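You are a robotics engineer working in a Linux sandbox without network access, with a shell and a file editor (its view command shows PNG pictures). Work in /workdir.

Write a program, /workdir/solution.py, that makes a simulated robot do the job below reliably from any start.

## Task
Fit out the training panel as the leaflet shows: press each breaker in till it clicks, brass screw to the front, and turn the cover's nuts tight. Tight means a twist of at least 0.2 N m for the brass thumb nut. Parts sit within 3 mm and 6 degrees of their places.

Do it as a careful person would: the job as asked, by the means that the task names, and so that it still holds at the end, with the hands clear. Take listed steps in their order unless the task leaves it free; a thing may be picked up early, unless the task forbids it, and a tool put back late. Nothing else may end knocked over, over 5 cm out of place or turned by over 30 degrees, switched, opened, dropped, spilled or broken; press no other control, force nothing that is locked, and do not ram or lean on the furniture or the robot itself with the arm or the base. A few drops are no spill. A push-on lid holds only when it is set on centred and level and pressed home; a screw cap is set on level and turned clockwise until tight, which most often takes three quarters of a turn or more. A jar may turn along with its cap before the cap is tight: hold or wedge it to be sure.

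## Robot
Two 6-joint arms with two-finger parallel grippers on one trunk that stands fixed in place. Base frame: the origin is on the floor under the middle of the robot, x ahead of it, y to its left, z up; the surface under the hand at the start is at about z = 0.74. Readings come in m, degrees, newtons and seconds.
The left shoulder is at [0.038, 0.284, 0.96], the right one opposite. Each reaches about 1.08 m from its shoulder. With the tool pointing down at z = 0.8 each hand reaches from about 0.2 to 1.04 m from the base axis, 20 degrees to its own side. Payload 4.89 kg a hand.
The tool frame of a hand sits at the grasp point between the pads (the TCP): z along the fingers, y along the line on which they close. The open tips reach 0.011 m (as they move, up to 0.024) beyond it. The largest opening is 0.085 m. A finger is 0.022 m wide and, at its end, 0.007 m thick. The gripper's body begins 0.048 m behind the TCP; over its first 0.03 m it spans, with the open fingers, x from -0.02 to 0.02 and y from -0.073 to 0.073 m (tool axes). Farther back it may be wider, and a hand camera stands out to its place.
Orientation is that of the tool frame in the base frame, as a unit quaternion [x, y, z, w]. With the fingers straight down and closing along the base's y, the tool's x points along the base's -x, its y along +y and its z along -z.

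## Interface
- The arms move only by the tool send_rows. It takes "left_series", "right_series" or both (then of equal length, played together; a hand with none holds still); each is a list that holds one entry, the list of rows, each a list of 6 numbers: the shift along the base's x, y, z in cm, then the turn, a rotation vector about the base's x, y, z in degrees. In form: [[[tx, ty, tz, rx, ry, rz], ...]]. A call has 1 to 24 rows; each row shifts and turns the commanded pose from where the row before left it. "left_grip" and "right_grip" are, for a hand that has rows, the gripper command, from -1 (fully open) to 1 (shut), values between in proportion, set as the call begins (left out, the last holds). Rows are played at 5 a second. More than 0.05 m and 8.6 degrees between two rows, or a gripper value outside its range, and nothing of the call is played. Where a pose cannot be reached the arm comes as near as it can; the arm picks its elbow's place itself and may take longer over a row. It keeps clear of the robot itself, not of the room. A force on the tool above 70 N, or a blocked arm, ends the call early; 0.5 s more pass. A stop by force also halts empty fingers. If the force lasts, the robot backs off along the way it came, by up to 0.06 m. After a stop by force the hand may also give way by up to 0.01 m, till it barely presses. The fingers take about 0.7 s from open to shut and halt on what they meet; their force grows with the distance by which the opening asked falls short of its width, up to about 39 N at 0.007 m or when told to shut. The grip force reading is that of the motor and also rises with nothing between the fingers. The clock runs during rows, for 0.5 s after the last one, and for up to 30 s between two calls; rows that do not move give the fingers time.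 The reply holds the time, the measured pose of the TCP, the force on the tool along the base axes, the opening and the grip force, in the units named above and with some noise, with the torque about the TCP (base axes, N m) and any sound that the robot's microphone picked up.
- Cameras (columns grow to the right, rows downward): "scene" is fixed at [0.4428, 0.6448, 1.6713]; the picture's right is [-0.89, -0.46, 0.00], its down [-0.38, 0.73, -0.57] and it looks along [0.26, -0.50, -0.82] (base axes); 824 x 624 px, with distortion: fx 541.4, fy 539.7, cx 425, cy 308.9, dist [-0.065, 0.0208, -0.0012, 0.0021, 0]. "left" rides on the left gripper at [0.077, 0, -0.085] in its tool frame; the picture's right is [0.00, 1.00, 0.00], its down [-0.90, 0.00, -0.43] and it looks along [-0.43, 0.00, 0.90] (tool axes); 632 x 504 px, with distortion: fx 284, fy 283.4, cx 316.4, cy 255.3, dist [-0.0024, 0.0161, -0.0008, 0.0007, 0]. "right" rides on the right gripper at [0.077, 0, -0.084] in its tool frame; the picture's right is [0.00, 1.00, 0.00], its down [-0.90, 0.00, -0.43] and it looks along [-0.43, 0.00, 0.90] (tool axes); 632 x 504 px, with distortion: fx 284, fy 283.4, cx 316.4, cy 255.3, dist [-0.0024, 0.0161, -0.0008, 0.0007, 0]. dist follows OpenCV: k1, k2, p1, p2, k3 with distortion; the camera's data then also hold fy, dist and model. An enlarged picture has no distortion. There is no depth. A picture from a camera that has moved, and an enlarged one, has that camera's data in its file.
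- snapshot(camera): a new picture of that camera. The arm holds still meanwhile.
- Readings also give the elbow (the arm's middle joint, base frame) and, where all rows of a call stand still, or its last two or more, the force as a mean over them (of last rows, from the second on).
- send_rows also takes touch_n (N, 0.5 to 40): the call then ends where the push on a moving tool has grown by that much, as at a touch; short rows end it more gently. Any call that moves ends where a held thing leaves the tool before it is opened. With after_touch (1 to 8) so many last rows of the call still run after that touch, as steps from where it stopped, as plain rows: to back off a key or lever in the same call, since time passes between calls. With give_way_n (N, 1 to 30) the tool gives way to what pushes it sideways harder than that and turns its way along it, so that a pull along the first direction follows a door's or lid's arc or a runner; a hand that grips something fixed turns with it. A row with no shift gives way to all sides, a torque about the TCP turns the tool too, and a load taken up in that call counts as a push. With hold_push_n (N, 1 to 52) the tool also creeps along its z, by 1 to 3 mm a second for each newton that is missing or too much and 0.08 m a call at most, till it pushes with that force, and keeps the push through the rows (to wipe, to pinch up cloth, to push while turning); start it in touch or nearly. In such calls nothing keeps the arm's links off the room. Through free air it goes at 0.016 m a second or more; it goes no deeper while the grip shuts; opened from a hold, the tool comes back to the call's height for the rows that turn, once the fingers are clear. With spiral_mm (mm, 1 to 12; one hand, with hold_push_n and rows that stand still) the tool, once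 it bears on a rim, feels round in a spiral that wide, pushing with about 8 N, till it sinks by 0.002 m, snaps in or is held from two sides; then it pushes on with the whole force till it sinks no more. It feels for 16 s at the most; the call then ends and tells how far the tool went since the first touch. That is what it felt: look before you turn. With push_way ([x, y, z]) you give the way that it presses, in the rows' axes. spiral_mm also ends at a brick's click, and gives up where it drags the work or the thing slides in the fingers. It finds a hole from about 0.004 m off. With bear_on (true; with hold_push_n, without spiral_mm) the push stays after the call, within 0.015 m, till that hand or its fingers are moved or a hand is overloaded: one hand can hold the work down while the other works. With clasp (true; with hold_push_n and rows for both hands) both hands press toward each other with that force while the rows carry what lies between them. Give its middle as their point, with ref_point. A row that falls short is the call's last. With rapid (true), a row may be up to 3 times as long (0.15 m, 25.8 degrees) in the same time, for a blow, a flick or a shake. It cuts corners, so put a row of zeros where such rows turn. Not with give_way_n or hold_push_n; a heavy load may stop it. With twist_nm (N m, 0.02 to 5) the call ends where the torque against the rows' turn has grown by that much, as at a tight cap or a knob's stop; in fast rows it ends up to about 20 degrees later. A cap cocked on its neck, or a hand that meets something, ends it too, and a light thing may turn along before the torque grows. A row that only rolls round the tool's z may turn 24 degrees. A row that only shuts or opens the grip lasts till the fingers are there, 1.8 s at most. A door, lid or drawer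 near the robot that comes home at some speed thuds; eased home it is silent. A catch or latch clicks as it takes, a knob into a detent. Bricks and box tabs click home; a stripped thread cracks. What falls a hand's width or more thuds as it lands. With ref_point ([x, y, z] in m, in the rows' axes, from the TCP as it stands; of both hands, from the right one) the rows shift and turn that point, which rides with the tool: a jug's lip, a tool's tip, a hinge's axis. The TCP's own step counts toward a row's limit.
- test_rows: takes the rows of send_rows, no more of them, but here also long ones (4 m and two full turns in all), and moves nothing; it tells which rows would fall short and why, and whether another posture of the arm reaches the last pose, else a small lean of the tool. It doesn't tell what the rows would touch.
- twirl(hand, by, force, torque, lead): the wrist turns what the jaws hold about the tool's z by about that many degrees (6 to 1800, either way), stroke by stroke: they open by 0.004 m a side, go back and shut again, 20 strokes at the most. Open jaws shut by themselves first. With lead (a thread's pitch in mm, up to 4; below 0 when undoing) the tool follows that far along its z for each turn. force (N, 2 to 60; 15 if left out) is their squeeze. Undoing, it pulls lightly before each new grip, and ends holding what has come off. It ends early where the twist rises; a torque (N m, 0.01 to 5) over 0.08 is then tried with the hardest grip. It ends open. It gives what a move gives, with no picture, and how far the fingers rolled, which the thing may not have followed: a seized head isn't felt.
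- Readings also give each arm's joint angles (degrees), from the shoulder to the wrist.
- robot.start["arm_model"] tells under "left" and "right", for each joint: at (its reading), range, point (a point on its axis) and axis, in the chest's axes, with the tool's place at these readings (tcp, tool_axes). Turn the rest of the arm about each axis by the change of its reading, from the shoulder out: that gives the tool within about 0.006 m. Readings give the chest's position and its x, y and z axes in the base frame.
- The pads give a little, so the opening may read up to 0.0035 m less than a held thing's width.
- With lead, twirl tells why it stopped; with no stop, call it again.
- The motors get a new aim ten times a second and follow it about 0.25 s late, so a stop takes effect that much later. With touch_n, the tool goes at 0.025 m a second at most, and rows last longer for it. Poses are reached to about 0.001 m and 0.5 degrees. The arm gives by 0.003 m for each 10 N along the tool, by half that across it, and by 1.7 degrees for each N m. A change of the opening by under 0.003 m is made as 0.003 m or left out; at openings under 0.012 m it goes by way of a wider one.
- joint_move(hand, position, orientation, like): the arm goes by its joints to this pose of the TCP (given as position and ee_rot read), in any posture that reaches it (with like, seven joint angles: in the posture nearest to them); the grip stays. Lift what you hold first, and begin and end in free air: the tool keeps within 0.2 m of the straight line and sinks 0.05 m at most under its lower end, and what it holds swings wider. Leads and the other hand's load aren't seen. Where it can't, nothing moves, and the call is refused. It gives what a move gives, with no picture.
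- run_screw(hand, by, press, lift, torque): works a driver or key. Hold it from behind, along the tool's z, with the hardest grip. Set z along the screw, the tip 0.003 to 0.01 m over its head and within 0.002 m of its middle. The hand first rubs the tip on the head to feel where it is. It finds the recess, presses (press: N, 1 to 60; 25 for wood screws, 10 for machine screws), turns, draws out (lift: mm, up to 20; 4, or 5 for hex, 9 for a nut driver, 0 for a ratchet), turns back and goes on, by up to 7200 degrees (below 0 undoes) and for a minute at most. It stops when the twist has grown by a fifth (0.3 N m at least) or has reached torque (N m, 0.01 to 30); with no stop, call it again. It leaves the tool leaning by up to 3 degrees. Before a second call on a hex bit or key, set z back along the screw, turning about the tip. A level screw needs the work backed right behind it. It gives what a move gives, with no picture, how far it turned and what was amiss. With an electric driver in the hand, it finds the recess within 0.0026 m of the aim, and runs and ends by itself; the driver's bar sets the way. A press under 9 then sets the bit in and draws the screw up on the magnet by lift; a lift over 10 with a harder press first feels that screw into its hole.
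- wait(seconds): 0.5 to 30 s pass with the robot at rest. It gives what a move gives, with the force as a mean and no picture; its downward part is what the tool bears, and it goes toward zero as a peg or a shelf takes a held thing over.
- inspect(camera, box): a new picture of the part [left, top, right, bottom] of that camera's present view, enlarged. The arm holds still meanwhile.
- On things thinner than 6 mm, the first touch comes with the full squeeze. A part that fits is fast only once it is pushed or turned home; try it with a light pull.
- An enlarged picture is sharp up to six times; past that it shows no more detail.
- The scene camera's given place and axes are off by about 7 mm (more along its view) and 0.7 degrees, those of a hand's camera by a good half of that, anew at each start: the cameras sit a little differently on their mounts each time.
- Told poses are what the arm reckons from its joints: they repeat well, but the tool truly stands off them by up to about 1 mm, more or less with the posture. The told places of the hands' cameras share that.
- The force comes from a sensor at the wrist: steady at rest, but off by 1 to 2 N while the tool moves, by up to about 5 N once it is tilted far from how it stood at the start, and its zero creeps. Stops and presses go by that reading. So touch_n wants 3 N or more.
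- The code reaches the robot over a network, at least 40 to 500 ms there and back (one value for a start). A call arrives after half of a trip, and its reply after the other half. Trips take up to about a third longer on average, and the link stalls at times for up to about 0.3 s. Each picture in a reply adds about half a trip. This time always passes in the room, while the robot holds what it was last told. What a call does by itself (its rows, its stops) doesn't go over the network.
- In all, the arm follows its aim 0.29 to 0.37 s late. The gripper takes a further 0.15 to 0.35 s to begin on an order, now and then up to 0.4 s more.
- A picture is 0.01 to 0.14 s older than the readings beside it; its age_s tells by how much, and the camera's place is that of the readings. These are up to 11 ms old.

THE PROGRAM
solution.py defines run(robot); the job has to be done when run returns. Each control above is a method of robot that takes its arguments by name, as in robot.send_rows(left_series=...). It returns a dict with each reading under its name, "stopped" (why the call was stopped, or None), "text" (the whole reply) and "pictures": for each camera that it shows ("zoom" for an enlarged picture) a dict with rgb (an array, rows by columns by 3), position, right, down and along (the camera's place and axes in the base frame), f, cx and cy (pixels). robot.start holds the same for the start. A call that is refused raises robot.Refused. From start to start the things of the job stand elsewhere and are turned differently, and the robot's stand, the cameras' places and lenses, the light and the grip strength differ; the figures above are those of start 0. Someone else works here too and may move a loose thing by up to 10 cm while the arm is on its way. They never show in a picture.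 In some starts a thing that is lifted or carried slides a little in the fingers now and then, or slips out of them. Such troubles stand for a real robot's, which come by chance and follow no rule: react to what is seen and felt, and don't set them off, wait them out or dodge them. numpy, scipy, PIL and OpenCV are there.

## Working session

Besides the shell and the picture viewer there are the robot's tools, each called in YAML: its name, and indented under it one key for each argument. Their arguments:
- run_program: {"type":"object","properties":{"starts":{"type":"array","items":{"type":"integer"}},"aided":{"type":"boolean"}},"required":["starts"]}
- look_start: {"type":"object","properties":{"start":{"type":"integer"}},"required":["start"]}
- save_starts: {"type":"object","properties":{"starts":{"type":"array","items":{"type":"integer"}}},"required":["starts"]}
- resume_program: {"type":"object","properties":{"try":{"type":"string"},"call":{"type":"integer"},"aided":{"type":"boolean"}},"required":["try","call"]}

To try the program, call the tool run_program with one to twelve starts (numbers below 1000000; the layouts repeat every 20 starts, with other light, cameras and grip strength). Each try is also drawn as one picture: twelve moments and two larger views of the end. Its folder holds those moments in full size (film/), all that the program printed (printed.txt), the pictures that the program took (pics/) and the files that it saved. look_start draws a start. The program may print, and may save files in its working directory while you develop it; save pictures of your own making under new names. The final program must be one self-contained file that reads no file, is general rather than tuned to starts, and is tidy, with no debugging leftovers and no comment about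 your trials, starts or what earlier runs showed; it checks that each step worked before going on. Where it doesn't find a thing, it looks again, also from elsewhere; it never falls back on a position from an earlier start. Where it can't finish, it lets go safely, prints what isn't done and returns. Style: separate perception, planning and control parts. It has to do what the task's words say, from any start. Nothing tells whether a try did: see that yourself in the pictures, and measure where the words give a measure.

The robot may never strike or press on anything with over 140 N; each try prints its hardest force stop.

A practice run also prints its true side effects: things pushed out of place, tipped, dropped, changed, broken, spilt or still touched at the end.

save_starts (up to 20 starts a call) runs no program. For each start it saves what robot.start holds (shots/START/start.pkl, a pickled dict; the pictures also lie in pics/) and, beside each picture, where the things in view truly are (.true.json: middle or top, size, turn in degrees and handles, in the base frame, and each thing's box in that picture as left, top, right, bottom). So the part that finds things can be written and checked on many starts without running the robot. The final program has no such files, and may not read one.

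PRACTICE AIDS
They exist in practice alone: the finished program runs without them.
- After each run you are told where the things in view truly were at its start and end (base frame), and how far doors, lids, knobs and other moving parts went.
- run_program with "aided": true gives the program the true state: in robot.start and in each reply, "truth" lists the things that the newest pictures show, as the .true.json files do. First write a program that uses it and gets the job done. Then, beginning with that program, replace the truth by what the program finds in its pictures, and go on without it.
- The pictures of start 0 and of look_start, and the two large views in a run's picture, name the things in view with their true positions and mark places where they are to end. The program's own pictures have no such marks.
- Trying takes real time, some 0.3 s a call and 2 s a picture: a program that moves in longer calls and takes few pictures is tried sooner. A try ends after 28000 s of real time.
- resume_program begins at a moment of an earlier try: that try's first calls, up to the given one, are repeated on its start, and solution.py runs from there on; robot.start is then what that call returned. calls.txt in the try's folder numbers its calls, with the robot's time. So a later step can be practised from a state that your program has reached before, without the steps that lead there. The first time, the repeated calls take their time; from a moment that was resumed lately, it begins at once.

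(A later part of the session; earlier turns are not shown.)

```bash
cd /workdir; cat src/d_perception.py
```

```text
# =============================================================================
# Perception
# =============================================================================

def ramp(value, start, end):
    return np.clip((value - start) / (end - start), 0, 1)


class Camera:
    """What is learnt about a hand camera: the table's colour in it, and its mounting error."""

    def __init__(self):
        self.table_colour = None
        self.mount = np.eye(4)

    def balance(self, views):
        pixels = np.concatenate([view.rgb[::4, ::4].reshape(-1, 3) for view in views]).astype(np.float32)
        plain = (np.ptp(pixels, axis=1) < 0.35 * pixels.max(1)) & (pixels.mean(1) > 0.6 * np.median(pixels))
        self.table_colour = np.median(pixels[plain], axis=0)


class View:
    """A picture without distortion, its camera's place, and the things that rode with the hand."""

    def __init__(self, picture, camera, blockers=()):
        self.rgb = picture["rgb"]
        self.told = frame_from_axes([picture[k] for k in ("right", "down", "along")], picture["position"])
        self.focal, self.centre = picture["f"], np.array([picture["cx"], picture["cy"]])
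        self.size = np.array(self.rgb.shape[1::-1])
        self.camera, self.blockers = camera, list(blockers)
        self._edge_fields = {}

    @property
    def pose(self):
        return self.told @ self.camera.mount

    @property
    def eye(self):
        return self.pose[:3, 3]

    def project(self, points, pose=None):
        local = carry(inverse(self.pose if pose is None else pose), points)
        return local[..., :2] / np.maximum(local[..., 2:], MM) * self.focal + self.centre

    def pixel_size(self, points):
        return carry(inverse(self.pose), points)[..., 2] / self.focal

    def on_plane(self, pixels, height):
        rays = np.c_[(pixels - self.centre) / self.focal, np.ones(len(pixels))] @ self.pose[:3, :3].T
        return self.eye + rays * ((height - self.eye[2]) / np.minimum(rays[:, 2:], -0.05))

    def shows(self, points, others=(), border=4):
        """Which points lie in the picture with nothing known in front of them."""
        pixels = self.project(points)
        shown = ((pixels > border) & (pixels < self.size - 1 - border)).all(-1)
        for thing in (*self.blockers, *others):
            back = inverse(thing.pose)
            shown[shown] = ~thing.shape.hides(carry(back, points[shown]), carry(back, self.eye), 0.5 * MM)
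        return shown

    @cached_property
    def shade(self):
        """Logarithm of the picture, so that an edge counts alike in light and shadow."""
        return np.log(cv2.GaussianBlur(self.rgb.astype(np.float32), (0, 0), 0.8) + 20)

    @cached_property
    def colours(self):
        """For each of COLOURS, how well each pixel matches it."""
        rgb = cv2.GaussianBlur(self.rgb.astype(np.float32), (0, 0), 1.0)
        hue, saturation, value = cv2.split(cv2.cvtColor(rgb / self.camera.table_colour, cv2.COLOR_RGB2HSV))

        def tinted(middle, half, least):
            off = np.abs((hue - middle + 180) % 360 - 180)
            return ramp(off, half + 8, half) * ramp(saturation, least - 0.12, least) * ramp(value, 0.1, 0.2)

        glare = ramp(value, 1.5, 1.9) + ramp(rgb.max(2), 235, 250)
        pale = ramp(saturation, 0.36, 0.24)
        around = cv2.resize(cv2.medianBlur(self.rgb[::6, ::6].min(2), 25), tuple(self.size)) + 1.0
        maps = dict(red=tinted(0, 10, 0.42), blue=tinted(221, 16, 0.38), green=tinted(118, 36, 0.3),
                    yellow=tinted(46, 7, 0.58), brass=tinted(42, 10, 0.58) + glare,
                    copper=tinted(22, 8, 0.52) + glare,
                    black=ramp(value, 0.9, 0.6) * ramp(saturation * value, 0.3, 0.18),
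                    grey=pale * ramp(value, 0.4, 0.6), white=pale * ramp(rgb.min(2) / around, 1.0, 1.2))
        return np.minimum([maps[colour] for colour in COLOURS], 1)

    @cached_property
    def edges(self):
        """Along thin edges: their strength times the cosine and sine of twice the gradient's angle."""
        dx, dy = (cv2.Sobel(self.shade, -1, *order, scale=1 / 8) for order in ((1, 0), (0, 1)))
        thin = cv2.Canny((dx * 1000).astype(np.int16), (dy * 1000).astype(np.int16), 15, 25, L2gradient=True)
        field = np.dstack([(dx * dx - dy * dy).mean(2), (2 * dx * dy).mean(2)])
        return field * ((thin > 0) / ((dx * dx + dy * dy).mean(2) + 0.025 ** 2))[..., None]

    def edge_field(self, blur):
        """The edges, spread by so many pixels."""
        level = max(0, round(2 * np.log2(blur)))
        if level not in self._edge_fields:
            sigma = 2 ** (level / 2)
            self._edge_fields[level] = cv2.GaussianBlur(self.edges, (0, 0), sigma) * (2.2 * sigma)
        return self._edge_fields[level]


def likeness(shape, poses, views, slack, others=None):
    """For many poses at once: how well the colours agree, and the edges within `slack` metres.

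    With `others` given the poses lie close together, and what hides the first counts for all.
    """
    sums = np.zeros((2, 3, len(poses)))
    middle = carry(poses[0], shape.middle)
    for view in views:
        local = (inverse(view.pose) @ poses).astype(np.float32)
        rotation, place = local[:, :3, :3], local[:, :3, 3:]
        to_eye = -(place * rotation).sum(1) - shape.middle
        line = np.argmax(to_eye @ Shape.SIGHT_LINES.T, axis=1)
        for kind, samples in enumerate((shape.face_samples, shape.edge_samples)):
            x, y, z = (rotation @ samples.points.T + place).transpose(1, 0, 2)
            x, y = x / np.maximum(z, MM), y / np.maximum(z, MM)
            u, v = ((a * view.focal + np.float32(c + 0.5)).astype(int) for a, c in zip((x, y), view.centre))
            shown = (u >= 0) & (v >= 0) & (u < view.size[0]) & (v < view.size[1])
            if others is not None:
                shown &= view.shows(carry(poses[0], samples.points), others)
            pixel = np.where(shown, v * view.size[0] + u, 0)
            if kind == 0:
                match = view.colours.reshape(len(COLOURS), -1)[samples.detail, pixel]
            else:
                tx, ty, tz = (rotation @ samples.detail.T).transpose(1, 0, 2)
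                tx, ty = tx - x * tz, ty - y * tz
                blur = slack * view.focal / np.linalg.norm(middle - view.eye)
                field = view.edge_field(blur).reshape(-1, 2).take(pixel, axis=0)
                match = field[..., 0] * (ty * ty - tx * tx) - field[..., 1] * 2 * tx * ty
                match = np.clip(match / (tx * tx + ty * ty + 0.01), -0.3, 1)
            weight = samples.seen[line]
            sums[kind] += (match * weight * shown).sum(1), (weight * shown).sum(1), weight.sum(1) / len(views)
    least = 0.6 if others is None else 0.1
    return sums[:, 0] / np.maximum(sums[:, 1], least * sums[:, 2] + 0.1)


def merit(colour, edges):
    return (0.2 + 0.8 * colour) * edges


def search(shape, pose, views, doubt, others=(), axes=UPRIGHT):
    """The best pose within about `doubt` (along `axes`), by trying many and narrowing down."""
    rng = np.random.default_rng(0)
    best = pose[None]
    reach = max(doubt[:3].max(), 0.6 * shape.radius * doubt[3:].max())
    for scale, count in ((1, 1200), (0.4, 500), (0.15, 400)):
        steps = (rng.normal(size=(count, 2, 3)) * doubt.reshape(2, 3) * scale @ axes.T).reshape(-1, 6)
        parents = best[np.arange(count) % len(best)]
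        middles = parents[:, :3, :3] @ shape.middle + parents[:, :3, 3]
        poses = np.concatenate([best, nudge(steps, middles) @ parents])
        score = merit(*likeness(shape, poses, views, max(0.5 * reach * scale, 0.6 * MM), others))
        best = poses[np.argsort(-score)[:6]]
    return best[0]


def match_edges(view, points, steps, reach):
    """Across each projected edge, the likeliest edge in the picture within `reach` metres."""
    pixels = view.project(points)
    along = view.project(points + steps) - pixels
    normals = unit(along[:, ::-1] * (-1, 1) + 1e-9)
    radius = max(reach / np.median(view.pixel_size(points)), 1.5)
    offsets = np.arange(-np.ceil(radius) - 1.5, np.ceil(radius) + 1.6, 0.5)
    grid = (pixels[:, None, None] + offsets[:, None, None] * normals[:, None, None]
            + np.linspace(-1, 1, 5)[:, None] * along[:, None, None]).astype(np.float32)
    profile = cv2.remap(view.shade, grid.reshape(len(points), -1, 2), None, cv2.INTER_LINEAR,
                        borderMode=cv2.BORDER_REPLICATE)
    profile = np.exp(profile).reshape(len(points), len(offsets), 5, 3).mean(2)
    slope = np.linalg.norm(profile[:, 2:] - profile[:, :-2], axis=2)
    before, here, after = slope[:, :-2], slope[:, 1:-1], slope[:, 2:]
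    contrast = here / profile[:, 2:-2].mean(2)
    strength = np.where((here > before) & (here >= after), contrast ** 2 / (contrast ** 2 + 0.04 ** 2), 0)
    rows, k = np.arange(len(points)), np.argmax(strength * np.exp(-(offsets[2:-2] / radius) ** 2), axis=1)
    a, b, c = before[rows, k], here[rows, k], after[rows, k]
    offset = offsets[2:-2][k] + np.clip(0.25 * (a - c) / np.minimum(a - 2 * b + c, -1e-9), -0.25, 0.25)
    return pixels + offset[:, None] * normals, normals, strength[rows, k]


# `merit` (0 to 1) tells how well model and pictures agree, `share` how much of the model they show.
Sighting = namedtuple("Sighting", "pose merit share")


def fit(shape, pose, views, doubt, others=(), axes=UPRIGHT, expected=None):
    """Draws the model's edges onto those of the pictures, staying near the expected pose."""
    expected = pose if expected is None else expected
    stiffness = np.kron(np.eye(2), axes.T) / doubt[:, None]
    visible, share = [], 0.0
    for view in views:
        points, steps = shape.edges(carry(inverse(pose), view.eye))
        shown = view.shows(carry(pose, points), others)
        if shown.sum() > 5:
            visible.append((view, points[shown], steps[shown]))
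            share = max(share, shown.mean())
    if not visible:
        return Sighting(pose, 0.0, 0.0)
    for reach in np.array([3, 2, 1.5, 1, 1, 0.8, 0.8]) * MM:
        pivot = carry(pose, shape.middle)
        rows = []
        for view, points, steps in visible:
            points = carry(pose, points)
            found, normals, strength = match_edges(view, points, steps @ pose[:3, :3].T, reach)
            pixels, size = view.project(points), view.pixel_size(points)
            across = np.c_[normals, -((pixels - view.centre) * normals).sum(1) / view.focal]
            across = across @ view.pose[:3, :3].T
            miss = ((found - pixels) * normals).sum(1) * size
            rows.append(np.c_[across, np.cross(points - pivot, across), miss, strength, size])
        rows = np.concatenate(rows)
        jacobian, (miss, strength, size) = rows[:, :6], rows[:, 6:].T
        home = np.r_[carry(expected, shape.middle) - pivot, turn_vector(expected[:3, :3] @ pose[:3, :3].T)]
        noise, step = np.maximum(reach / 3, 0.5 * size), np.zeros(6)
        for _ in range(4):
            weight = strength / (noise ** 2 + (miss - jacobian @ step) ** 2) * min(1, 60 / len(miss))
            step = np.linalg.solve((jacobian.T * weight) @ jacobian + stiffness.T @ stiffness,
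                                   (jacobian.T * weight) @ miss + stiffness.T @ stiffness @ home)
        pose = nudge(step, pivot) @ pose
    support = np.mean(strength * (np.abs(miss) < np.maximum(0.6 * MM, size)))
    colour = likeness(shape, pose[None], views, MM, others)[0, 0]
    return Sighting(pose, merit(colour, support), share)


def locate(shape, pose, views, doubt, others=(), axes=UPRIGHT):
    """Measures a thing that is known to within `doubt`."""
    near = fit(shape, pose, views, doubt, others, axes)
    far = fit(shape, search(shape, pose, views, doubt, others, axes), views, doubt, others, axes, pose)
    return far if far.merit > near.merit + 0.02 else near


class Table:
    """The table top: its height, its outline, and where it was seen to be bare."""

    CELL, CORNER, CELLS = 5 * MM, np.array([0.15, -0.8]), (320, 220)

    def __init__(self, views, height):
        self.height = height
        cells = np.indices(self.CELLS[::-1]).transpose(1, 2, 0)
        points = np.dstack([self.CORNER + cells * self.CELL, np.full(cells.shape[:2], height)])
        votes = np.zeros(cells.shape[:2])
        for view in views:
            bright = view.rgb.mean(2) > 0.68 * view.camera.table_colour.mean()
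            plain = cv2.blur(np.linalg.norm(view.edges, axis=2), (9, 9)) < 0.06
            bare = (view.colours[COLOURS.index("grey")] > 0.8) & bright & plain
            votes += cv2.remap(2 * np.float32(bare) - 1, np.float32(view.project(points)), None, cv2.INTER_NEAREST)
        bare = cv2.morphologyEx(np.uint8(votes > 0), cv2.MORPH_OPEN, np.ones((5, 5)))
        _, labels, stats, _ = cv2.connectedComponentsWithStats(bare)
        areas = stats[:, cv2.CC_STAT_AREA] * (np.arange(len(stats)) > 0)
        bare = np.uint8(areas[labels] > 0.1 * areas.max())
        self.top = cv2.fillConvexPoly(np.zeros_like(bare), cv2.convexHull(cv2.findNonZero(bare)), 1)
        self.room = cv2.distanceTransform(np.pad(bare, 1), cv2.DIST_L2, 3)[1:-1, 1:-1] * self.CELL

    def _cells(self, points):
        cells = np.round((points[..., :2] - self.CORNER) / self.CELL).astype(int)
        return tuple(np.clip(cells, 0, np.array(self.top.shape) - 1).T)

    def carries(self, points):
        return self.top[self._cells(points)] > 0

    def room_at(self, points):
        """Radius of the bare patch round each point."""
        return self.room[self._cells(points)]


def coarse_steps(shape):
    """Spacing in metres and degrees of the poses that are tried when a thing may be anywhere."""
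    step = 2.5 * MM + 0.04 * shape.radius
    return step, np.degrees(1.7 * step / shape.radius)


def candidates(part, view, table, level, others):
    """The likeliest poses of a part in one picture, resting at about this level, with their merits."""
    shape, found = part.shape, []
    step, angle = coarse_steps(shape)
    pixel = (view.eye[2] - level) / view.focal
    stride = max(1, round(step / pixel))
    key = cv2.blur(view.colours[COLOURS.index(part.key)], (2 * stride + 1,) * 2)
    busy = cv2.blur(np.linalg.norm(view.edges, axis=2), (int(0.08 / pixel),) * 2)
    pixels = np.argwhere(((key > 0.3) & (busy > 0.012))[::stride, ::stride])[:, ::-1] * stride
    for rest in part.rests:
        seeds = view.on_plane(pixels, level + np.ptp(shape.corners @ rest[2]) / 2)
        seeds = seeds[view.shows(seeds, others) & (table.carries(seeds) | (part is LEAFLET))]
        for thing in others:
            seeds = seeds[~thing.encloses(seeds, 5 * MM)]
        rotations = np.array([turn(EZ, yaw) @ rest for yaw in np.arange(*part.yaws, angle)])
        for batch in np.array_split(seeds, 1 + len(seeds) * len(rotations) // 4000):
            if len(batch):
                poses = frame(rotations, batch[:, None] - rotations @ shape.middle).reshape(-1, 4, 4)
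                score = merit(*likeness(shape, poses, [view], 0.6 * step))
                found += [(score[k], poses[k]) for k in np.argsort(-score)[:100]]
    return found


def distinct(part, ranked, count):
    """The best candidates as things, without near repeats."""
    poses = np.array([pose for _, pose in sorted(ranked, key=lambda candidate: -candidate[0])]).reshape(-1, 4, 4)
    things = []
    while len(poses) and len(things) < count:
        things.append(Thing(part, poses[0]))
        middles = poses[:, :3, :3] @ part.shape.middle + poses[:, :3, 3]
        apart = np.linalg.norm(middles - middles[0], axis=1) > 0.3 * part.shape.radius
        turned = (poses[:, :3, :3] * poses[0, :3, :3]).sum((1, 2)) < 1 + 2 * np.cos(np.radians(30))
        poses = poses[apart | turned]
    return things


def best_views(views, point, count=3):
    """The views that show a point nearest to their middle."""
    off = [np.abs(view.project(point) / view.size - 0.5).max() for view in views]
    return [views[k] for k in np.argsort(off)[:count] if off[k] < 0.55]


def measure_loose(thing, views, doubt, others):
    """Measures a loose thing: which end is its front, and whether it lies flat."""
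    shape = thing.shape
    found = locate(shape, thing.pose, views, doubt, others)
    if thing.part.how == "press":
        reverse = found.pose @ nudge(np.r_[0, 0, 0, np.pi * EZ], shape.middle)
        found = max(found, fit(shape, reverse, views, doubt, others), key=lambda sighting: sighting.merit)
    up = max((rest[2] for rest in thing.part.rests), key=lambda up: up @ found.pose[2, :3])
    levelling = np.cross(found.pose[:3, :3] @ up, EZ)
    flat = nudge(np.r_[0, 0, 0, levelling], carry(found.pose, shape.middle)) @ found.pose
    flat = fit(shape, flat, views, doubt * (1, 1, 1, 0.01, 0.01, 1), others)
    return flat if flat.merit > found.merit - 0.04 else found


def detect(part, count, views, table, level, others):
    """Up to `count` things of one kind that lie apart from the other things, each with its merit."""
    shape, others, found, measured = part.shape, list(others), [], []
    step, angle = coarse_steps(shape)
    doubt = spread([0.6 * step / MM, 0.6 * step / MM, 4], np.array([0.3, 0.3, 0.5]) * angle)
    waiting = distinct(part, [c for view in views for c in candidates(part, view, table, level, others)], 80)
    while len(found) < count and (waiting or measured):
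        for thing in waiting[:8 - len(measured) // 2]:
            near = best_views(views, thing.middle)
            sighting = fit(shape, search(shape, thing.pose, near, doubt, others), near, doubt, others)
            measured.append((Thing(part, sighting.pose), sighting.merit * min(1, sighting.share / 0.65)))
            waiting.remove(thing)
        measured = [(thing, worth) for thing, worth in measured if thing.clearance(others, 0) > -4 * MM]
        if measured:
            thing, worth = max(measured, key=lambda pair: pair[1])
            thing.pose = measure_loose(thing, best_views(views, thing.middle), doubt / 2, others).pose
            found.append((thing, worth))
            others.append(thing)
            waiting = [other for other in waiting if not thing.encloses(other.middle, 8 * MM)]
            measured = [pair for pair in measured if not thing.encloses(pair[0].middle, 8 * MM)]
    return found


def calibrate(panel, views):
    """Finds the cameras' mounting errors from views of the panel; gives the panel's pose and the misfit."""
    cameras = list({view.camera: None for view in views})
    points = panel.shape.edge_rows[::12, 0]
    pose, doubt = panel.pose, spread(5, 1.2)
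    for _ in range(2):
        targets = []
        for view in views:
            sighting = locate(panel.shape, pose, [view], doubt)
            if sighting.merit > 0.3:
                shown = points[view.shows(carry(sighting.pose, points))]
                targets.append((view, shown, view.project(carry(sighting.pose, shown))))

        def unpack(x):
            mounts = nudge(x[4:].reshape(-1, 6) * spread(4, 0.5))
            return nudge(np.r_[x[:3] * 0.01, 0, 0, x[3] * 0.03], panel.middle) @ panel.pose, dict(zip(cameras, mounts))

        def misfit(x):
            pose, mounts = unpack(x)
            rows = [(view.project(carry(pose, shown), view.told @ mounts[view.camera]) - pixels).ravel()
                    for view, shown, pixels in targets]
            return np.concatenate(rows + [3 * x])

        solution = least_squares(misfit, np.zeros(4 + 6 * len(cameras)), loss="soft_l1")
        pose, mounts = unpack(solution.x)
        for camera in cameras:
            camera.mount = mounts[camera]
        doubt = spread(1.5, 0.4)
    return pose, np.sqrt(np.mean(solution.fun ** 2)), len(targets)


def read_order(view, leaflet):
    """The breaker for each slot, as the leaflet's view from above shows; None if it is unclear."""
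    patch = np.array(list(itertools.product((-1.5, 0, 1.5), (39.5, 41, 42.5), (0,))))
    points = carry(leaflet.pose, MM * np.array([patch + (134.2 + 10.25 * k, 0, 0) for k in SLOTS]))
    if not view.shows(points.reshape(-1, 3)).all():
        return None
    u, v = np.round(view.project(points)).astype(int).transpose(2, 0, 1)
    match = np.array([view.colours[COLOURS.index(part.key), v, u].mean(1) for part in BREAKERS]).T
    ranked = np.sort(match, axis=1)
    return [BREAKERS[k] for k in match.argmax(1)] if (ranked[:, -1] - ranked[:, -2] > 0.3).all() else None
```

```bash
cd /workdir; cat src/e_planning.py
```

```text
# =============================================================================
# Planning
# =============================================================================

CRUISE = 0.10           # m over the table for the lowest point of a travelling hand and its load
HOVER = 0.085           # m that the hand stands back from a grasp to look at it
STEEPEST_LEAN = 52      # degrees from straight down


class Kinematics:
    """One arm's joints, from the model that the robot gives."""

    JOINTS = [0, 1, 3, 4, 5, 6]
    COMFORT = np.array([[-150, -85, 14, -55, 30, -168], [150, 100, 155, 260, 150, 168]])

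    def __init__(self, model, chest):
        self.home = np.array(model["at"])[self.JOINTS]
        self.points = carry(chest, np.array(model["point"])[self.JOINTS])
        self.axes = unit(np.array(model["axis"])[self.JOINTS] @ chest[:3, :3].T)
        self.tool = chest @ frame_from_axes(model["tool_axes"], model["tcp"])

    def forward(self, joints):
        """The tool's pose, and a point and the direction of each joint's axis."""
        rotation, shift, points, axes = np.eye(3), np.zeros(3), [], []
        for point, axis, change in zip(self.points, self.axes, joints - self.home):
            points.append(rotation @ point + shift)
            axes.append(rotation @ axis)
            rotation = rotation @ turn(axis, change)
            shift = points[-1] - rotation @ point
        return frame(rotation, shift) @ self.tool, np.array(points), np.array(axes)

    def solve(self, goal, seed=None, slack=0):
        """Joint angles for a tool pose, or None if it is not within comfortable reach."""
        joints = np.array(self.home if seed is None else seed)
        for _ in range(25):
            tool, points, axes = self.forward(joints)
            error = np.r_[goal[:3, 3] - tool[:3, 3], np.cross(tool[:3, 2], goal[:3, 2])]
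            if np.abs(error).max() < 1e-4:
                roll = np.degrees(turn_vector(goal[:3, :3] @ tool[:3, :3].T) @ axes[5])
                joints[5] = (joints[5] + roll + 180) % 360 - 180
                inside = (joints > self.COMFORT[0] - slack) & (joints < self.COMFORT[1] + slack)
                return joints if inside.all() else None
            swing = axes - np.outer(axes @ tool[:3, 2], tool[:3, 2])
            jacobian = np.c_[np.cross(axes, tool[:3, 3] - points), swing][:5]
            change = np.degrees(np.linalg.solve(jacobian @ jacobian.T + 1e-5 * np.eye(5), jacobian @ error))
            joints[:5] += change * min(1, 20 / np.abs(change).max())
        return None

    def link_points(self, joints):
        """Points along the forearm and wrist."""
        tool, points, _ = self.forward(joints)
        chain = np.r_[points[2:5], [carry(tool, (0, 0, -0.242)), carry(tool, (0, 0, -0.18))]]
        return np.linspace(chain[:-1], chain[1:], 6).reshape(-1, 3)

    def path(self, start, goal):
        """Poses and joints along a straight line, turning as the joints do; None if out of reach."""
        first, last = self.solve(start, slack=10), self.solve(goal, slack=5)
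        if first is None or last is None:
            return None
        turns = [self.forward(joints)[0] for joints in np.linspace(first, last, 9)]
        swing = 8 * max(gap(a, b)[1] for a, b in zip(turns, turns[1:]))
        count = int(max(gap(start, goal)[0] / 0.04, swing / 7.5)) + 1
        path, joints = [], first
        for share in np.arange(1, count + 1) / count:
            pose = self.forward(first + share * (last - first))[0]
            pose[:3, 3] = start[:3, 3] + share * (goal[:3, 3] - start[:3, 3])
            joints = self.solve(pose, joints, slack=12)
            if joints is None:
                return None
            path.append((pose, joints))
        return path


def hand_things(tool, opening, load=None):
    """The hand at a tool pose, and the load (a Thing placed in the tool frame) that it holds."""
    carried = [] if load is None else [Thing(load.part, tool @ load.pose)]
    return [Thing(hand(round(opening)), tool)] + carried


def backed_off(tool, distance):
    return shifted(tool, -distance * tool[:3, 2])


def raised(pose, height):
    return shifted(pose, height * EZ)


def aimed_at(point, distance, yaw, lean=0.0):
    """The tool pose that puts a point into the middle of the camera's view past the fingers."""
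    rotation = pointing_down(yaw, lean)
    return frame(rotation, point - rotation @ (np.array([0.077, 0, -0.085]) + distance * unit(EZ - 0.1 * EX)))


class Grasp(namedtuple("Grasp", "grip hold fitting")):
    """`hold` is the tool's pose in the part's frame; a `fitting` grasp can put the part home."""

    @property
    def opening(self):
        return min(self.grip.width + 15, 85)


def symmetries(part):
    return [frame(turn(EZ, yaw)) for yaw in range(0, 360, max(part.yaws[1], 30))]


def grasps(part):
    for grip, angle, side in itertools.product(part.grips, range(-135, 136, 15), SIDES):
        approach = turn(grip.axis, angle) @ -EZ
        tips = EZ * (grip.height + 11 * abs(np.sin(np.radians(angle))))
        hold = frame(np.c_[np.cross(side * grip.axis, approach), side * grip.axis, approach],
                     MM * (tips - fingertip(grip.width) * approach))
        fitting = grip is part.grips[0] and angle == 0
        if fitting or part.how == "press":
            for symmetry in symmetries(part)[:max(1, len(symmetries(part)) // 2)]:
                yield Grasp(grip, symmetry @ hold, fitting)


# Carry `thing` with this arm and grasp to `target`: its `seat` on the panel, or else a place on the table.
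Move = namedtuple("Move", "side thing grasp target seat")


class Scene:
    """What is known to be where."""

    def __init__(self):
        self.table = self.panel = self.leaflet = None
        self.loose, self.filled = [], []

    @property
    def height(self):
        return self.table.height if self.table else TABLE_HEIGHT

    def things(self, without=None):
        return [thing for thing in (self.panel, self.leaflet, *self.loose) if thing and thing is not without]

    def fill(self, seat):
        self.filled.append(seat)
        self.panel = Thing(fitted_panel(self.filled), self.panel.pose)

    def pose_of(self, seat):
        return self.panel.pose @ frame(place=seat.place)


class Planner:
    """Chooses routes and moves that keep clear of everything in the scene."""

    def __init__(self, scene, kinematics):
        self.scene, self.kinematics = scene, kinematics

    def room(self, side, tool, joints, opening, load=None, enough=0.02, without=None):
        """Least distance between the scene and the arm, hand, camera and load."""
        others = self.scene.things(without)
        links = self.kinematics[side].link_points(joints)
        housing = Thing(CAMERA_HOUSING, tool)
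        enough = min(enough, links[:, 2].min() - 0.08 - self.scene.height, housing.bottom - 0.02 - self.scene.height,
                     *(other.distance_to(links, 0.07 + enough) - 0.07 for other in others))
        for thing in hand_things(tool, opening, load) + [housing]:
            enough = thing.clearance(others, enough)
        return enough

    def is_free(self, side, tool, opening, load=None):
        joints = self.kinematics[side].solve(tool)
        return joints is not None and self.room(side, tool, joints, opening, load) >= 0.02

    def route(self, side, start, goal, opening, load):
        """Tool poses that lead up from the start, across, and down to the goal; None if there is no way."""
        kinematics = self.kinematics[side]
        ends = [(pose, kinematics.solve(pose, slack=10)) for pose in (start, goal)]
        if any(joints is None for _, joints in ends):
            return None
        needed = min(0.015, *(self.room(side, pose, joints, opening, load) - 2 * MM for pose, joints in ends))
        lows = [min(thing.bottom for thing in hand_things(pose, opening, load)) for pose in (start, goal)]
        close = gap(start, goal)[0] < 0.03 and gap(start, goal)[1] < 15
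        for extra, detour in itertools.product((0, 0.04, 0.09, 0.15), (0, 0.12, 0.24)):
            rises = [extra + (0 if close else max(0, self.scene.height + CRUISE - low)) for low in lows]
            corners = [start, raised(start, rises[0]), raised(goal, rises[1]), goal]
            if detour:
                corners[2:2] = [shifted(pose, -detour * EX) for pose in corners[1:3]]
            legs = [kinematics.path(a, b) for a, b in zip(corners, corners[1:]) if not np.allclose(a, b)]
            if all(legs) and all(self.room(side, *step, opening, load) >= needed for leg in legs for step in leg):
                return [pose for leg in legs for pose, _ in leg + leg[-1:]]
        return None

    def _rate(self, side, tools, opening, without=None):
        """How good a row of poses is for an arm: 0 if any is out of reach or too tight."""
        least, strain, joints = 8 * MM, 0, None
        for tool in tools:
            joints = self.kinematics[side].solve(tool, joints)
            if joints is None:
                return 0
            least = self.room(side, tool, joints, opening, enough=least, without=without)
            strain = max(strain, abs(joints[5]) / 120 + 3 * ramp(joints[2], 45, 10) + abs(joints[4] - 90) / 40)
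            if least < 1.5 * MM:
                return 0
        return 10 + least / MM - strain

    def rate_pick(self, side, thing, grasp):
        tool = thing.pose @ grasp.hold
        if tilt_of(tool) < 180 - STEEPEST_LEAN or Thing(hand(grasp.grip.width), tool).bottom < thing.bottom + MM:
            return 0
        tools = [backed_off(tool, d) for d in (0, 0.015, 0.035, 0.06, HOVER)]
        tools += [raised(tool, d) for d in (0.02, 0.05, CRUISE)]
        return self._rate(side, tools, grasp.opening, thing)

    def rate_place(self, side, thing, grasp, target):
        tool = target @ grasp.hold
        if tilt_of(tool) < 180 - STEEPEST_LEAN:
            return 0
        tools = [raised(tool, d) for d in (0, 0.04, CRUISE)] + [backed_off(tool, HOVER)]
        return self._rate(side, tools, grasp.opening, thing)

    def direct_moves(self, thing, seat):
        """Rated moves that take a thing straight to its seat."""
        for side, grasp in itertools.product(self.kinematics, grasps(thing.part)):
            picking = grasp.fitting and self.rate_pick(side, thing, grasp)
            for symmetry in symmetries(thing.part)[::1 + 2 * (thing.part is NUT)] if picking else ():
                target = self.scene.pose_of(seat) @ symmetry
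                placing = self.rate_place(side, thing, grasp, target)
                if placing:
                    yield picking + placing, Move(side, thing, grasp, symmetry, seat)

    def free_spots(self, thing, near):
        """A few bare places on the table, the nearest to a point first."""
        table = self.scene.table
        spots = np.array(list(itertools.product(np.arange(0.34, 0.9, 0.02), np.arange(-0.54, 0.55, 0.02),
                                                [table.height])))
        radius = thing.shape.radius + 0.01
        spots = spots[table.room_at(spots) > radius]
        for other in self.scene.things(thing):
            spots = spots[~other.encloses(spots + 0.01 * EZ, radius + 0.01)]
        for _ in range(8):
            if len(spots):
                spot = spots[np.argmin(np.linalg.norm(spots - near, axis=1) - np.minimum(table.room_at(spots), 0.1))]
                spots = spots[np.linalg.norm(spots - spot, axis=1) > 0.09]
                yield spot

    def relay(self, thing, seat, upright):
        """A move to a bare place on the table: upright and fit for the seat, or else just out of the crowd."""
        picks = [(self.rate_pick(side, thing, grasp), side, grasp)
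                 for side, grasp in itertools.product(self.kinematics, grasps(thing.part))]
        picks = sorted((pick for pick in picks if pick[0]), key=lambda pick: -pick[0] + pick[2].grip.width / 20)
        rest = UPRIGHT if upright else max(thing.part.rests, key=lambda rest: rest[2] @ thing.pose[2, :3])
        picks = [pick for pick in picks if (rest @ pick[2].hold[:3, 2])[2] < -np.cos(np.radians(STEEPEST_LEAN))]
        spots = list(self.free_spots(thing, (thing.middle + self.scene.pose_of(seat)[:3, 3]) / 2))
        for (_, side, grasp), spot in itertools.product(picks[:8], spots):
            options = []
            for yaw in range(0, 360, 30):
                rotation = turn(EZ, yaw) @ rest
                lift = np.ptp(thing.shape.corners @ rest[2]) / 2
                target = frame(rotation, spot + lift * EZ - rotation @ thing.shape.middle)
                options.append((self.rate_place(side, thing, grasp, target), target))
            for placing, target in sorted(options, key=lambda option: -option[0])[:3]:
                if placing and (not upright or any(self.direct_moves(Thing(thing.part, target), seat))):
                    return Move(side, thing, grasp, target, None)
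        return None

    def next_move(self, seats):
        """The best move toward filling one of these seats, or None."""
        pairs = [(thing, seat) for seat in seats for thing in self.scene.loose if thing.part is seat.part]
        for seat in seats:
            rated = [move for thing, goal in pairs if goal is seat for move in self.direct_moves(thing, seat)]
            if rated:
                return max(rated, key=lambda move: move[0])[1]
        relays = (self.relay(thing, seat, upright) for upright in (True, False) for thing, seat in pairs)
        return next(filter(None, relays), None)
```

```bash
cd /workdir; cat src/f_control.py; cat w/debug.py w/build.sh
```

```text
# =============================================================================
# Control
# =============================================================================

OPEN = 85                       # mm
WIDE_BOX = (316, 150, 188)      # column, row and half width of the part of a picture that is enlarged
PICK_BOX = (316, 200, 170)
WORK_BOX = (316, 255, 215)
LOW_HOVER = 0.023               # m over its seat, where a part is lined up
TIGHT = 0.3                     # N m
SEEN = 0.4                      # least merit of a sighting that is believed


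class Mishap(Exception):
    """A step did not go as planned; looking again and trying again may help."""


class Arm:
    """One arm with its gripper and camera."""

    def __init__(self, robot, readings, side):
        self.robot, self.readings, self.side = robot, readings, side
        self.camera = Camera()
        self.load = None
        self.width = None
        self.sounds = []

    def read(self, name):
        return np.array(self.readings[f"{self.side}_{name}"])

    @property
    def pose(self):
        return frame(Rotation.from_quat(self.read("ee_rot")).as_matrix(), self.read("position"))

    @property
    def opening(self):
        return float(self.read("opening")) / MM

    def call(self, control, **arguments):
        """Calls one of the robot's moving controls and gives its reply."""
        try:
            reply = getattr(self.robot, control)(**arguments)
        except self.robot.Refused as refusal:
            raise Mishap(f"the robot refused a move: {refusal}") from refusal
        self.readings.update(reply)
        self.sounds.append(str(reply.get("heard", "")))
        if self.load and self.opening < self.width - 5:
            name, self.load = self.load.part.name, None
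            raise Mishap(f"the {name} left the fingers")
        return reply

    def send(self, rows, opening=None, **options):
        options[f"{self.side}_series"] = [np.array(rows, float).tolist()]
        if opening is not None:
            options[f"{self.side}_grip"] = float(1 - 2 * opening / OPEN)
        return self.call("send_rows", **options)["stopped"]

    def follow(self, poses, opening=None, **options):
        """Moves through tool poses; gives the reason if it was stopped on the way."""
        poses = [self.pose, *poses]
        rows = [np.r_[(b - a)[:3, 3] * 100, np.degrees(turn_vector(b[:3, :3] @ a[:3, :3].T))]
                for a, b in zip(poses, poses[1:])]
        for first in range(0, len(rows), 24):
            stopped = self.send(rows[first:first + 24], opening, **options)
            if stopped:
                return stopped
        return None

    def glide(self, goal, step, **options):
        """Moves on a straight line in steps of this length."""
        start = self.pose
        distance, angle = gap(start, goal)
        change = np.r_[(goal - start)[:3, 3], turn_vector(goal[:3, :3] @ start[:3, :3].T)]
        count = int(max(distance / step, angle / 4)) + 1
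        shares = np.r_[np.arange(1, count + 1) / count, 1]
        return self.follow(nudge(np.outer(shares, change), start[:3, 3]) @ start, **options)

    def reach(self, goal, step=5 * MM, touch=7):
        """Moves through a gap where nothing should be met, stopping at a touch."""
        for _ in range(2):
            if not self.glide(goal, step, touch_n=touch):
                return
        if gap(self.pose, goal)[0] > 2.5 * MM:
            raise Mishap(f"the {self.side} hand met something on its way")

    def settle(self, goal):
        """Takes up what a move has left over."""
        for _ in range(3):
            miss = (goal - self.pose)[:3, 3]
            if np.linalg.norm(miss[:2]) < 0.3 * MM and abs(miss[2]) < MM and gap(self.pose, goal)[1] < 0.3:
                break
            self.glide(goal, 5 * MM)

    def set_opening(self, opening):
        self.send([np.zeros(6)], opening)

    def release(self, opening):
        self.load = None
        self.set_opening(opening)

    def look(self, part=WIDE_BOX):
        column, row, half = part
        corners = [column - half, row - 0.797 * half, column + half, row + 0.797 * half]
        picture = self.robot.inspect(camera=self.side, box=[max(0, round(c)) for c in corners])["pictures"]["zoom"]
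        return View(picture, self.camera, hand_things(self.pose, self.opening))


class Worker:
    """The steps of the job, each checked by sight, touch or sound."""

    def __init__(self, robot):
        readings = dict(robot.start)
        chest = frame_from_axes(readings["chest axes"], readings["chest position"])
        self.arms = {side: Arm(robot, readings, side) for side in ("left", "right")}
        self.scene = Scene()
        self.planner = Planner(self.scene, {side: Kinematics(readings["arm_model"][side], chest)
                                            for side in self.arms})

    # ---- getting about ----

    def travel(self, arm, goal, opening=None):
        """Moves through free air, the other arm out of the way."""
        for other in self.arms.values():
            if other is not arm:
                self.park(other)
        self._drive(arm, goal, opening)

    def _drive(self, arm, goal, opening):
        for _ in range(3):
            route = self.planner.route(arm.side, arm.pose, goal, max(arm.opening, opening or 0), arm.load)
            if route is None:
                raise Mishap(f"the {arm.side} arm has no clear way")
            stopped = arm.follow(route or [goal], opening)
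            if stopped:
                arm.send([np.zeros(6)] * 3)
            elif gap(arm.pose, goal)[0] < 3 * MM and gap(arm.pose, goal)[1] < 1.5:
                return
        raise Mishap(f"the {arm.side} arm did not get where it should")

    def park(self, arm):
        place = (0.42, 0.52 if arm.side == "left" else -0.52, self.scene.height + 0.32)
        if np.linalg.norm(arm.pose[:3, 3] - place) > 0.02:
            self._drive(arm, frame(pointing_down(0), place), None)

    def look_from(self, arm, tool):
        """A picture from this pose, or None if the arm cannot stand there."""
        if not self.planner.is_free(arm.side, tool, OPEN):
            return None
        self.travel(arm, tool, OPEN)
        return arm.look()

    # ---- getting to know the scene ----

    def survey(self, shift=np.zeros(3)):
        """Pictures of the whole table from above."""
        views = []
        for side, (outer, inner) in (("right", (-0.36, -0.09)), ("left", (0.38, 0.11))):
            arm = self.arms[side]
            places = [(0.53, outer), (0.78, outer), (0.78, inner), (0.53, inner)]
            tools = [frame(pointing_down(0), np.r_[place, self.scene.height + 0.35] + shift) for place in places]
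            taken = list(filter(None, (self.look_from(arm, tool) for tool in tools)))
            if arm.camera.table_colour is None:
                arm.camera.balance(taken)
            views += taken
        return views

    def find_fixtures(self, views):
        """Finds the table, the panel and the leaflet."""
        scene = self.scene
        scene.table = scene.table or Table(views, scene.height)
        found = detect(fitted_panel(scene.filled), 1, views, scene.table, scene.height, [])
        if not found or found[0][1] < 0.3:
            raise Mishap("the panel is not to be seen")
        scene.panel = found[0][0]
        if scene.leaflet is None:
            ahead = aimed_at(np.array([0.95, scene.panel.middle[1], scene.height + 0.13]), 0.56, 0, 48)
            views = list(filter(None, [self.look_from(self.arms["left"], ahead)])) + views
            found = detect(LEAFLET, 1, views, scene.table, scene.height + 4 * MM, [scene.panel])
            if not found or found[0][1] < 0.3:
                raise Mishap("the leaflet is not to be seen")
            scene.leaflet = found[0][0]

    def calibrate_cameras(self):
        """Looks at the panel from several sides with each hand."""
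        panel, views = self.scene.panel, []
        stands = ((0.32, 0, 30), (0.3, 70, 25), (0.24, 120, 0), (0.33, 0, 0), (0.24, -120, 0), (0.3, -70, 25))
        for side in ("left", "right"):
            arm, base = self.arms[side], self.planner.kinematics[side].points[0]
            toward = unit((panel.middle - base) * (1, 1, 0))
            heading = np.degrees(np.arctan2(toward[1], toward[0]))
            for distance, yaw, lean in stands:
                tools = (aimed_at(panel.pose[:3, 3] + 0.015 * EZ - short * toward, distance, heading + yaw, lean)
                         for short in (0, 0.05, 0.1, 0.15))
                views += itertools.islice(filter(None, (self.look_from(arm, tool) for tool in tools)), 1)
        panel.pose, misfit, used = calibrate(panel, views)
        if misfit > 2.5 or used < 0.7 * len(views):
            raise Mishap("the pictures of the panel do not agree")

    def read_leaflet(self):
        leaflet = self.scene.leaflet
        for side, distance, lean in (("left", 0.4, 35), ("right", 0.4, 35), ("left", 0.46, 50), ("right", 0.36, 45)):
            view = self.look_from(self.arms[side], aimed_at(leaflet.middle, distance, yaw_of(leaflet.pose) + 90, lean))
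            found = view and locate(leaflet.shape, leaflet.pose, [view], spread(10, 2))
            if found and found.merit > SEEN:
                leaflet.pose = found.pose
                order = read_order(view, leaflet)
                if order:
                    return order
        self.scene.leaflet = None
        raise Mishap("the leaflet cannot be read")

    def find_loose(self, views):
        """Finds all the parts that are not yet on the panel."""
        scene = self.scene
        scene.loose = []
        for part, count in STOCK:
            count -= sum(seat.part is part for seat in scene.filled)
            level = scene.height + (0.015 if part is COVER else 0.006)
            found = detect(part, count, views, scene.table, level, scene.things()) if count else []
            scene.loose += [thing for thing, worth in found if worth > 0.35]

    # ---- handling ----

    def check_before_pick(self, arm, move):
        """Measures the thing and its neighbours from just over the grasp."""
        thing, view = move.thing, arm.look(PICK_BOX)
        found = measure_loose(thing, [view], spread(4, 3), self.scene.things(thing))
        if found.merit < SEEN or found.share < 0.3:
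            raise Mishap(f"the {thing.part.name} is not where it was")
        thing.pose = found.pose
        for other in self.scene.loose:
            if other is not thing and np.linalg.norm(other.middle - thing.middle) < 0.11:
                found = locate(other.shape, other.pose, [view], spread(3, 2), self.scene.things(other))
                if found.merit > SEEN + 0.1 and found.share > 0.4:
                    other.pose = found.pose

    def pick(self, arm, move):
        """Takes the thing and lifts it; gives False if a close look calls for another plan."""
        thing, grasp = move.thing, move.grasp
        hover = backed_off(thing.pose @ grasp.hold, HOVER)
        self.travel(arm, hover, grasp.opening)
        self.check_before_pick(arm, move)
        tool = thing.pose @ grasp.hold
        if gap(tool, hover)[1] > 20 or not self.planner.rate_pick(arm.side, thing, grasp):
            return False
        arm.glide(backed_off(tool, HOVER - 0.015), 0.01)
        try:
            arm.reach(backed_off(tool, 0.02))
            arm.settle(backed_off(tool, 0.02))
            arm.reach(tool)
            arm.set_opening(0)
            if abs(arm.opening - grasp.grip.width + 1) > 3:
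                raise Mishap(f"the fingers did not close on the {thing.part.name}")
        except Mishap:
            arm.release(grasp.opening)
            arm.glide(backed_off(tool, HOVER), 0.01)
            raise
        arm.load, arm.width = Thing(thing.part, inverse(arm.pose) @ thing.pose), arm.opening
        self.scene.loose.remove(thing)
        arm.glide(raised(arm.pose, self.scene.height + CRUISE - thing.bottom), 0.015)
        return True

    def check_load(self, arm, view):
        """Measures how the part sits in the fingers."""
        tool, load = arm.pose, arm.load
        doubt = spread([3, 0.7, 3], [0.7, 4, 0.7])
        found = locate(load.shape, tool @ load.pose, [view], doubt, axes=tool[:3, :3])
        if found.merit < SEEN + 0.1:
            wider = locate(load.shape, tool @ load.pose, [view], doubt * (3, 1, 3, 1, 4, 1), axes=tool[:3, :3])
            found = max(found, wider, key=lambda sighting: sighting.merit)
        if found.merit < SEEN - 0.1:
            raise Mishap(f"the {load.part.name} is not seen in the fingers")
        load.pose = inverse(tool) @ found.pose

    def check_panel(self, view, doubt, others=()):
        """Measures the panel afresh, if the picture shows enough of it."""
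        panel = self.scene.panel
        found = locate(panel.shape, panel.pose, [view], spread([doubt, doubt, 0.7], [0.03, 0.03, doubt / 4]), others)
        if found.share > 0.03 and found.merit < SEEN - 0.1:
            raise Mishap("the panel is not where it was")
        if found.share > 0.03:
            panel.pose = found.pose

    def set_down(self, arm, target, opening):
        """Stands the load on the table and lets go."""
        self.travel(arm, raised(target @ inverse(arm.load.pose), 0.06))
        self.check_load(arm, arm.look(WORK_BOX))
        tool = target @ inverse(arm.load.pose)
        arm.glide(raised(tool, 0.04), 0.01)
        arm.reach(raised(tool, 0.012))
        arm.glide(raised(tool, -0.012), 2 * MM, touch_n=5)
        self.scene.loose.append(Thing(arm.load.part, arm.pose @ arm.load.pose))
        arm.release(opening)
        arm.glide(backed_off(arm.pose, HOVER), 0.01)

    def seated_tool(self, arm, move):
        """The tool's pose when the load sits in its seat."""
        return self.scene.pose_of(move.seat) @ move.target @ inverse(arm.load.pose)

    def line_up(self, arm, move, doubt):
        """Measures part and panel in one picture, and gives the tool's pose at the seat."""
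        view = arm.look(WORK_BOX)
        self.check_load(arm, view)
        self.check_panel(view, doubt, hand_things(arm.pose, arm.opening, arm.load)[1:])
        return self.seated_tool(arm, move)

    def lower_into_seat(self, arm, move, high):
        """Brings the load down into its seat, or for a nut onto the thread."""
        engaged = (9.5 if move.seat.part is NUT else 3) * MM
        tool = self.line_up(arm, move, 2)
        arm.glide(raised(tool, high), 0.01)
        arm.settle(raised(tool, high))
        arm.reach(raised(tool, LOW_HOVER))
        for attempt in range(4):
            tool = self.line_up(arm, move, 0.7)
            arm.settle(raised(tool, LOW_HOVER))
            for touch in (6, 10):
                arm.glide(raised(tool, -6 * MM), 2 * MM, touch_n=touch)
                if (arm.pose - tool)[2, 3] < engaged:
                    return
            if attempt:
                arm.send([np.zeros(6)] * 3, hold_push_n=8, spiral_mm=3)
                if (arm.pose - tool)[2, 3] < engaged:
                    return
            arm.glide(raised(tool, LOW_HOVER), 5 * MM)
        raise Mishap(f"the {move.seat.part.name} does not go into its place")

    @staticmethod
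    def press_home(arm):
        for force in (26, 38, 50):
            arm.glide(raised(arm.pose, -force * 0.7 * MM - 6 * MM), 1.6 * MM, touch_n=min(force, 40))
            if any("snap" in sound or "click" in sound for sound in arm.sounds):
                return
        raise Mishap("the breaker does not click")

    @staticmethod
    def screw_home(arm):
        arm.load = None
        for _ in range(7):
            stopped = arm.call("twirl", hand=arm.side, by=1800, lead=1.0, torque=TIGHT)["stopped"]
            if stopped and "torque asked" in stopped:
                return
        raise Mishap("the nut does not come tight")

    def check_seated(self, arm, move):
        """Looks at the part in its seat, and counts the seat as filled."""
        part, view = move.seat.part, arm.look(WIDE_BOX if move.seat.part is COVER else PICK_BOX)
        self.check_panel(view, 1, [Thing(part, self.scene.pose_of(move.seat))])
        wanted = self.scene.pose_of(move.seat) @ move.target
        found = locate(part.shape, wanted, [view], spread(2, 1.5), [self.scene.panel])
        distance = np.linalg.norm(carry(found.pose, part.shape.middle) - carry(wanted, part.shape.middle))
        if found.merit < SEEN - 0.1 or distance > 2.8 * MM or tilt_of(found.pose) > 5:
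            raise Mishap(f"the {part.name} does not sit in its place")
        self.scene.fill(move.seat)

    def fit_in(self, arm, move):
        """Puts the load home on the panel, lets go and checks it."""
        high = CRUISE - move.seat.place[2]
        self.travel(arm, raised(self.seated_tool(arm, move), high))
        arm.sounds.clear()
        try:
            self.lower_into_seat(arm, move, high)
            if move.seat.part.how == "press":
                self.press_home(arm)
            elif move.seat.part.how == "screw":
                self.screw_home(arm)
            else:
                arm.glide(raised(arm.pose, -0.012), 1.6 * MM, touch_n=10)
            arm.release(move.grasp.opening - 3)
        finally:
            arm.glide(raised(arm.pose, HOVER), 0.01)
        self.check_seated(arm, move)

    def carry_out(self, move):
        arm, origin = self.arms[move.side], move.thing
        if not self.pick(arm, move):
            return
        try:
            if move.seat:
                self.fit_in(arm, move)
            else:
                self.set_down(arm, move.target, move.grasp.opening)
        except Mishap:
            if arm.load:
                self.set_down(arm, origin.pose, move.grasp.opening)
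            raise


class Job:
    """Works through the leaflet, looking again whenever a step goes wrong."""

    MOST_MISHAPS = 14
    SURVEY_SHIFTS = MM * np.array([(0, 0, 0), (-40, 50, 0), (40, -50, 20), (0, 0, 70)])

    def __init__(self, robot):
        self.worker = Worker(robot)
        self.scene = self.worker.scene
        self.steps = None

    def open_seats(self):
        """The empty seats of each step that is not finished."""
        steps = ([seat for seat in step if all(seat is not done for done in self.scene.filled)] for step in self.steps)
        return [step for step in steps if step]

    def look_around(self, shift):
        worker = self.worker
        views = worker.survey(shift)
        worker.find_fixtures(views)
        if self.steps is None:
            worker.calibrate_cameras()
            self.scene.table = Table(views, self.scene.panel.pose[2, 3])
            self.steps = job_steps(worker.read_leaflet())
        worker.find_loose(views)

    def work(self):
        idle = 0
        while self.open_seats():
            seats, filled = self.open_seats()[0], len(self.scene.filled)
            move = self.worker.planner.next_move(seats)
            if move is None or idle > 6:
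                raise Mishap(f"no way is seen to bring the {seats[0].part.name}")
            self.worker.carry_out(move)
            idle = 0 if len(self.scene.filled) > filled else idle + 1

    def run(self):
        for attempt in range(self.MOST_MISHAPS):
            try:
                self.look_around(self.SURVEY_SHIFTS[attempt % len(self.SURVEY_SHIFTS)])
                self.work()
                break
            except Mishap as mishap:
                print(f"Looking again: {mishap}.")
        for arm in self.worker.arms.values():
            self.worker.park(arm)
        missing = [seat.part.name for step in self.open_seats() for seat in step] if self.steps else ["everything"]
        print("Not done: " + ", ".join(missing) if missing else "The panel is fitted out.")


def run(robot):
    Job(robot).run()


# ---------------- development logging ----------------
import pickle as _pk, time as _tm, traceback as _tb
np.set_printoptions(suppress=True, precision=1, linewidth=200)
_LOG = open('log.txt', 'w'); _W = []; _VIEWS = []; _N = [0]
def _log(*a):
    clock = _W[0].arms['left'].readings['clock'] if _W else 0
    print(f'{_N[0]:4d} {clock:6.1f}', *a, file=_LOG, flush=True)
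def _pan(p):
    P = _W[0].scene.panel
    return carry(inverse(P.pose), p) * 1000 if P else p * 1000
def _wrap(owner, name, after):
    f = owner[name] if isinstance(owner, dict) else getattr(owner, name)
    def g(*a, **k):
        r = f(*a, **k); after(r, *a, **k); return r
    if isinstance(owner, dict): owner[name] = g
    else: setattr(owner, name, g)
_wrap(Worker, '__init__', lambda r, s, robot: _W.append(s))
_call = Arm.call
def _dcall(s, control, **k):
    _N[0] += 1
    try: return _call(s, control, **k)
    finally:
        o = s.readings; rows = k.get(s.side + '_series', [[]])[0]
        opt = {a: (round(b, 2) if isinstance(b, float) else b) for a, b in k.items() if 'series' not in a}
        _log('   ', s.side[0], control[:5], len(rows), opt, 'at', _pan(s.pose[:3, 3]), 'F', s.read('contact_force'), 'w', round(s.opening, 1), s.sounds[-1:] if s.sounds and s.sounds[-1] else '', (o['stopped'] or '')[:150],
             [l for l in o['text'].split('\n') if l.startswith(('fingers', 'strokes'))] if control == 'twirl' else '')
Arm.call = _dcall
def _looked(v, s, *a):
    _N[0] += 1; v.number = len(_VIEWS); _VIEWS.append(0)
    _pk.dump(dict(picture=dict(rgb=cv2.imencode('.png', v.rgb)[1], right=v.told[:3, 0], down=v.told[:3, 1], along=v.told[:3, 2], position=v.told[:3, 3], f=v.focal, cx=v.centre[0], cy=v.centre[1]), side=s.side, tool=s.pose, opening=s.opening,
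                  mount=s.camera.mount, colour=s.camera.table_colour, load=s.load and (s.load.part.name, s.load.pose), filled=[(q.part.name, q.place) for q in _W[0].scene.filled],
                  things=[(t.part.name, t.pose) for t in _W[0].scene.things()]), open(f'v{v.number}.pkl', 'wb'))
    _log('  view', v.number)
_wrap(Arm, 'look', _looked)
_locate = locate; _quiet = [0]
def locate(shape, pose, views, doubt, others=(), axes=UPRIGHT):
    r = _locate(shape, pose, views, doubt, others, axes)
    if not _quiet[0]:
        name = ([p.name for p in (LEAFLET, *[p for p, _ in STOCK]) if p.shape is shape] + ['panel'])[0]
        _log('  locate', name, f'merit {r.merit:.2f} share {r.share:.2f} moved', axes.T @ (carry(r.pose, shape.middle) - carry(pose, shape.middle)) * 1000, np.degrees(axes.T @ turn_vector(r.pose[:3, :3] @ pose[:3, :3].T)))
    return r
def _hush(name, after):
    f = globals()[name]
    def g(*a):
        _quiet[0] += 1; t = _tm.process_time()
        try: r = f(*a)
        finally: _quiet[0] -= 1
        after(r, _tm.process_time() - t, *a); return r
    globals()[name] = g
_hush('detect', lambda r, t, part, *a: _log('detect', part.name, f'{t:.1f}s', [(round(float(w), 2), (q.middle * 1000).round().tolist(), round(yaw_of(q.pose)), round(tilt_of(q.pose))) for q, w in r]))
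_hush('calibrate', lambda r, t, *a: _log('calibrate', r[0][:3, 3] * 1000, round(yaw_of(r[0]), 2), r[1:], [np.r_[q.camera.mount[:3, 3] * 1000, np.degrees(turn_vector(q.camera.mount[:3, :3]))] for q in _W[0].arms.values()]))
_wrap(Planner, 'next_move', lambda m, *a: _log('MOVE', m and (m.side, m.thing.part.name, m.thing.middle * 1000, 'tilt', round(tilt_of(m.thing.pose)), 'grip', m.grasp.grip.width, 'lean', round(180 - tilt_of(m.thing.pose @ m.grasp.hold)), 'seat' if m.seat else 'relay', np.array(m.seat.place) * 1000 if m.seat else m.target[:3, 3] * 1000)))
_wrap(Mishap, '__init__', lambda r, s, *a: _log('MISHAP', a))
_wrap(Scene, 'fill', lambda r, s, seat: _log('FILLED', seat.part.name))
#!/bin/bash
cd /workdir
cat src/*.py > solution.py
for f in "$@"; do cat w/$f.py >> solution.py; done
python3 -m pyflakes solution.py 2>/dev/null; python3 -c "import ast;ast.parse(open('solution.py').read())"; wc -l solution.py
```

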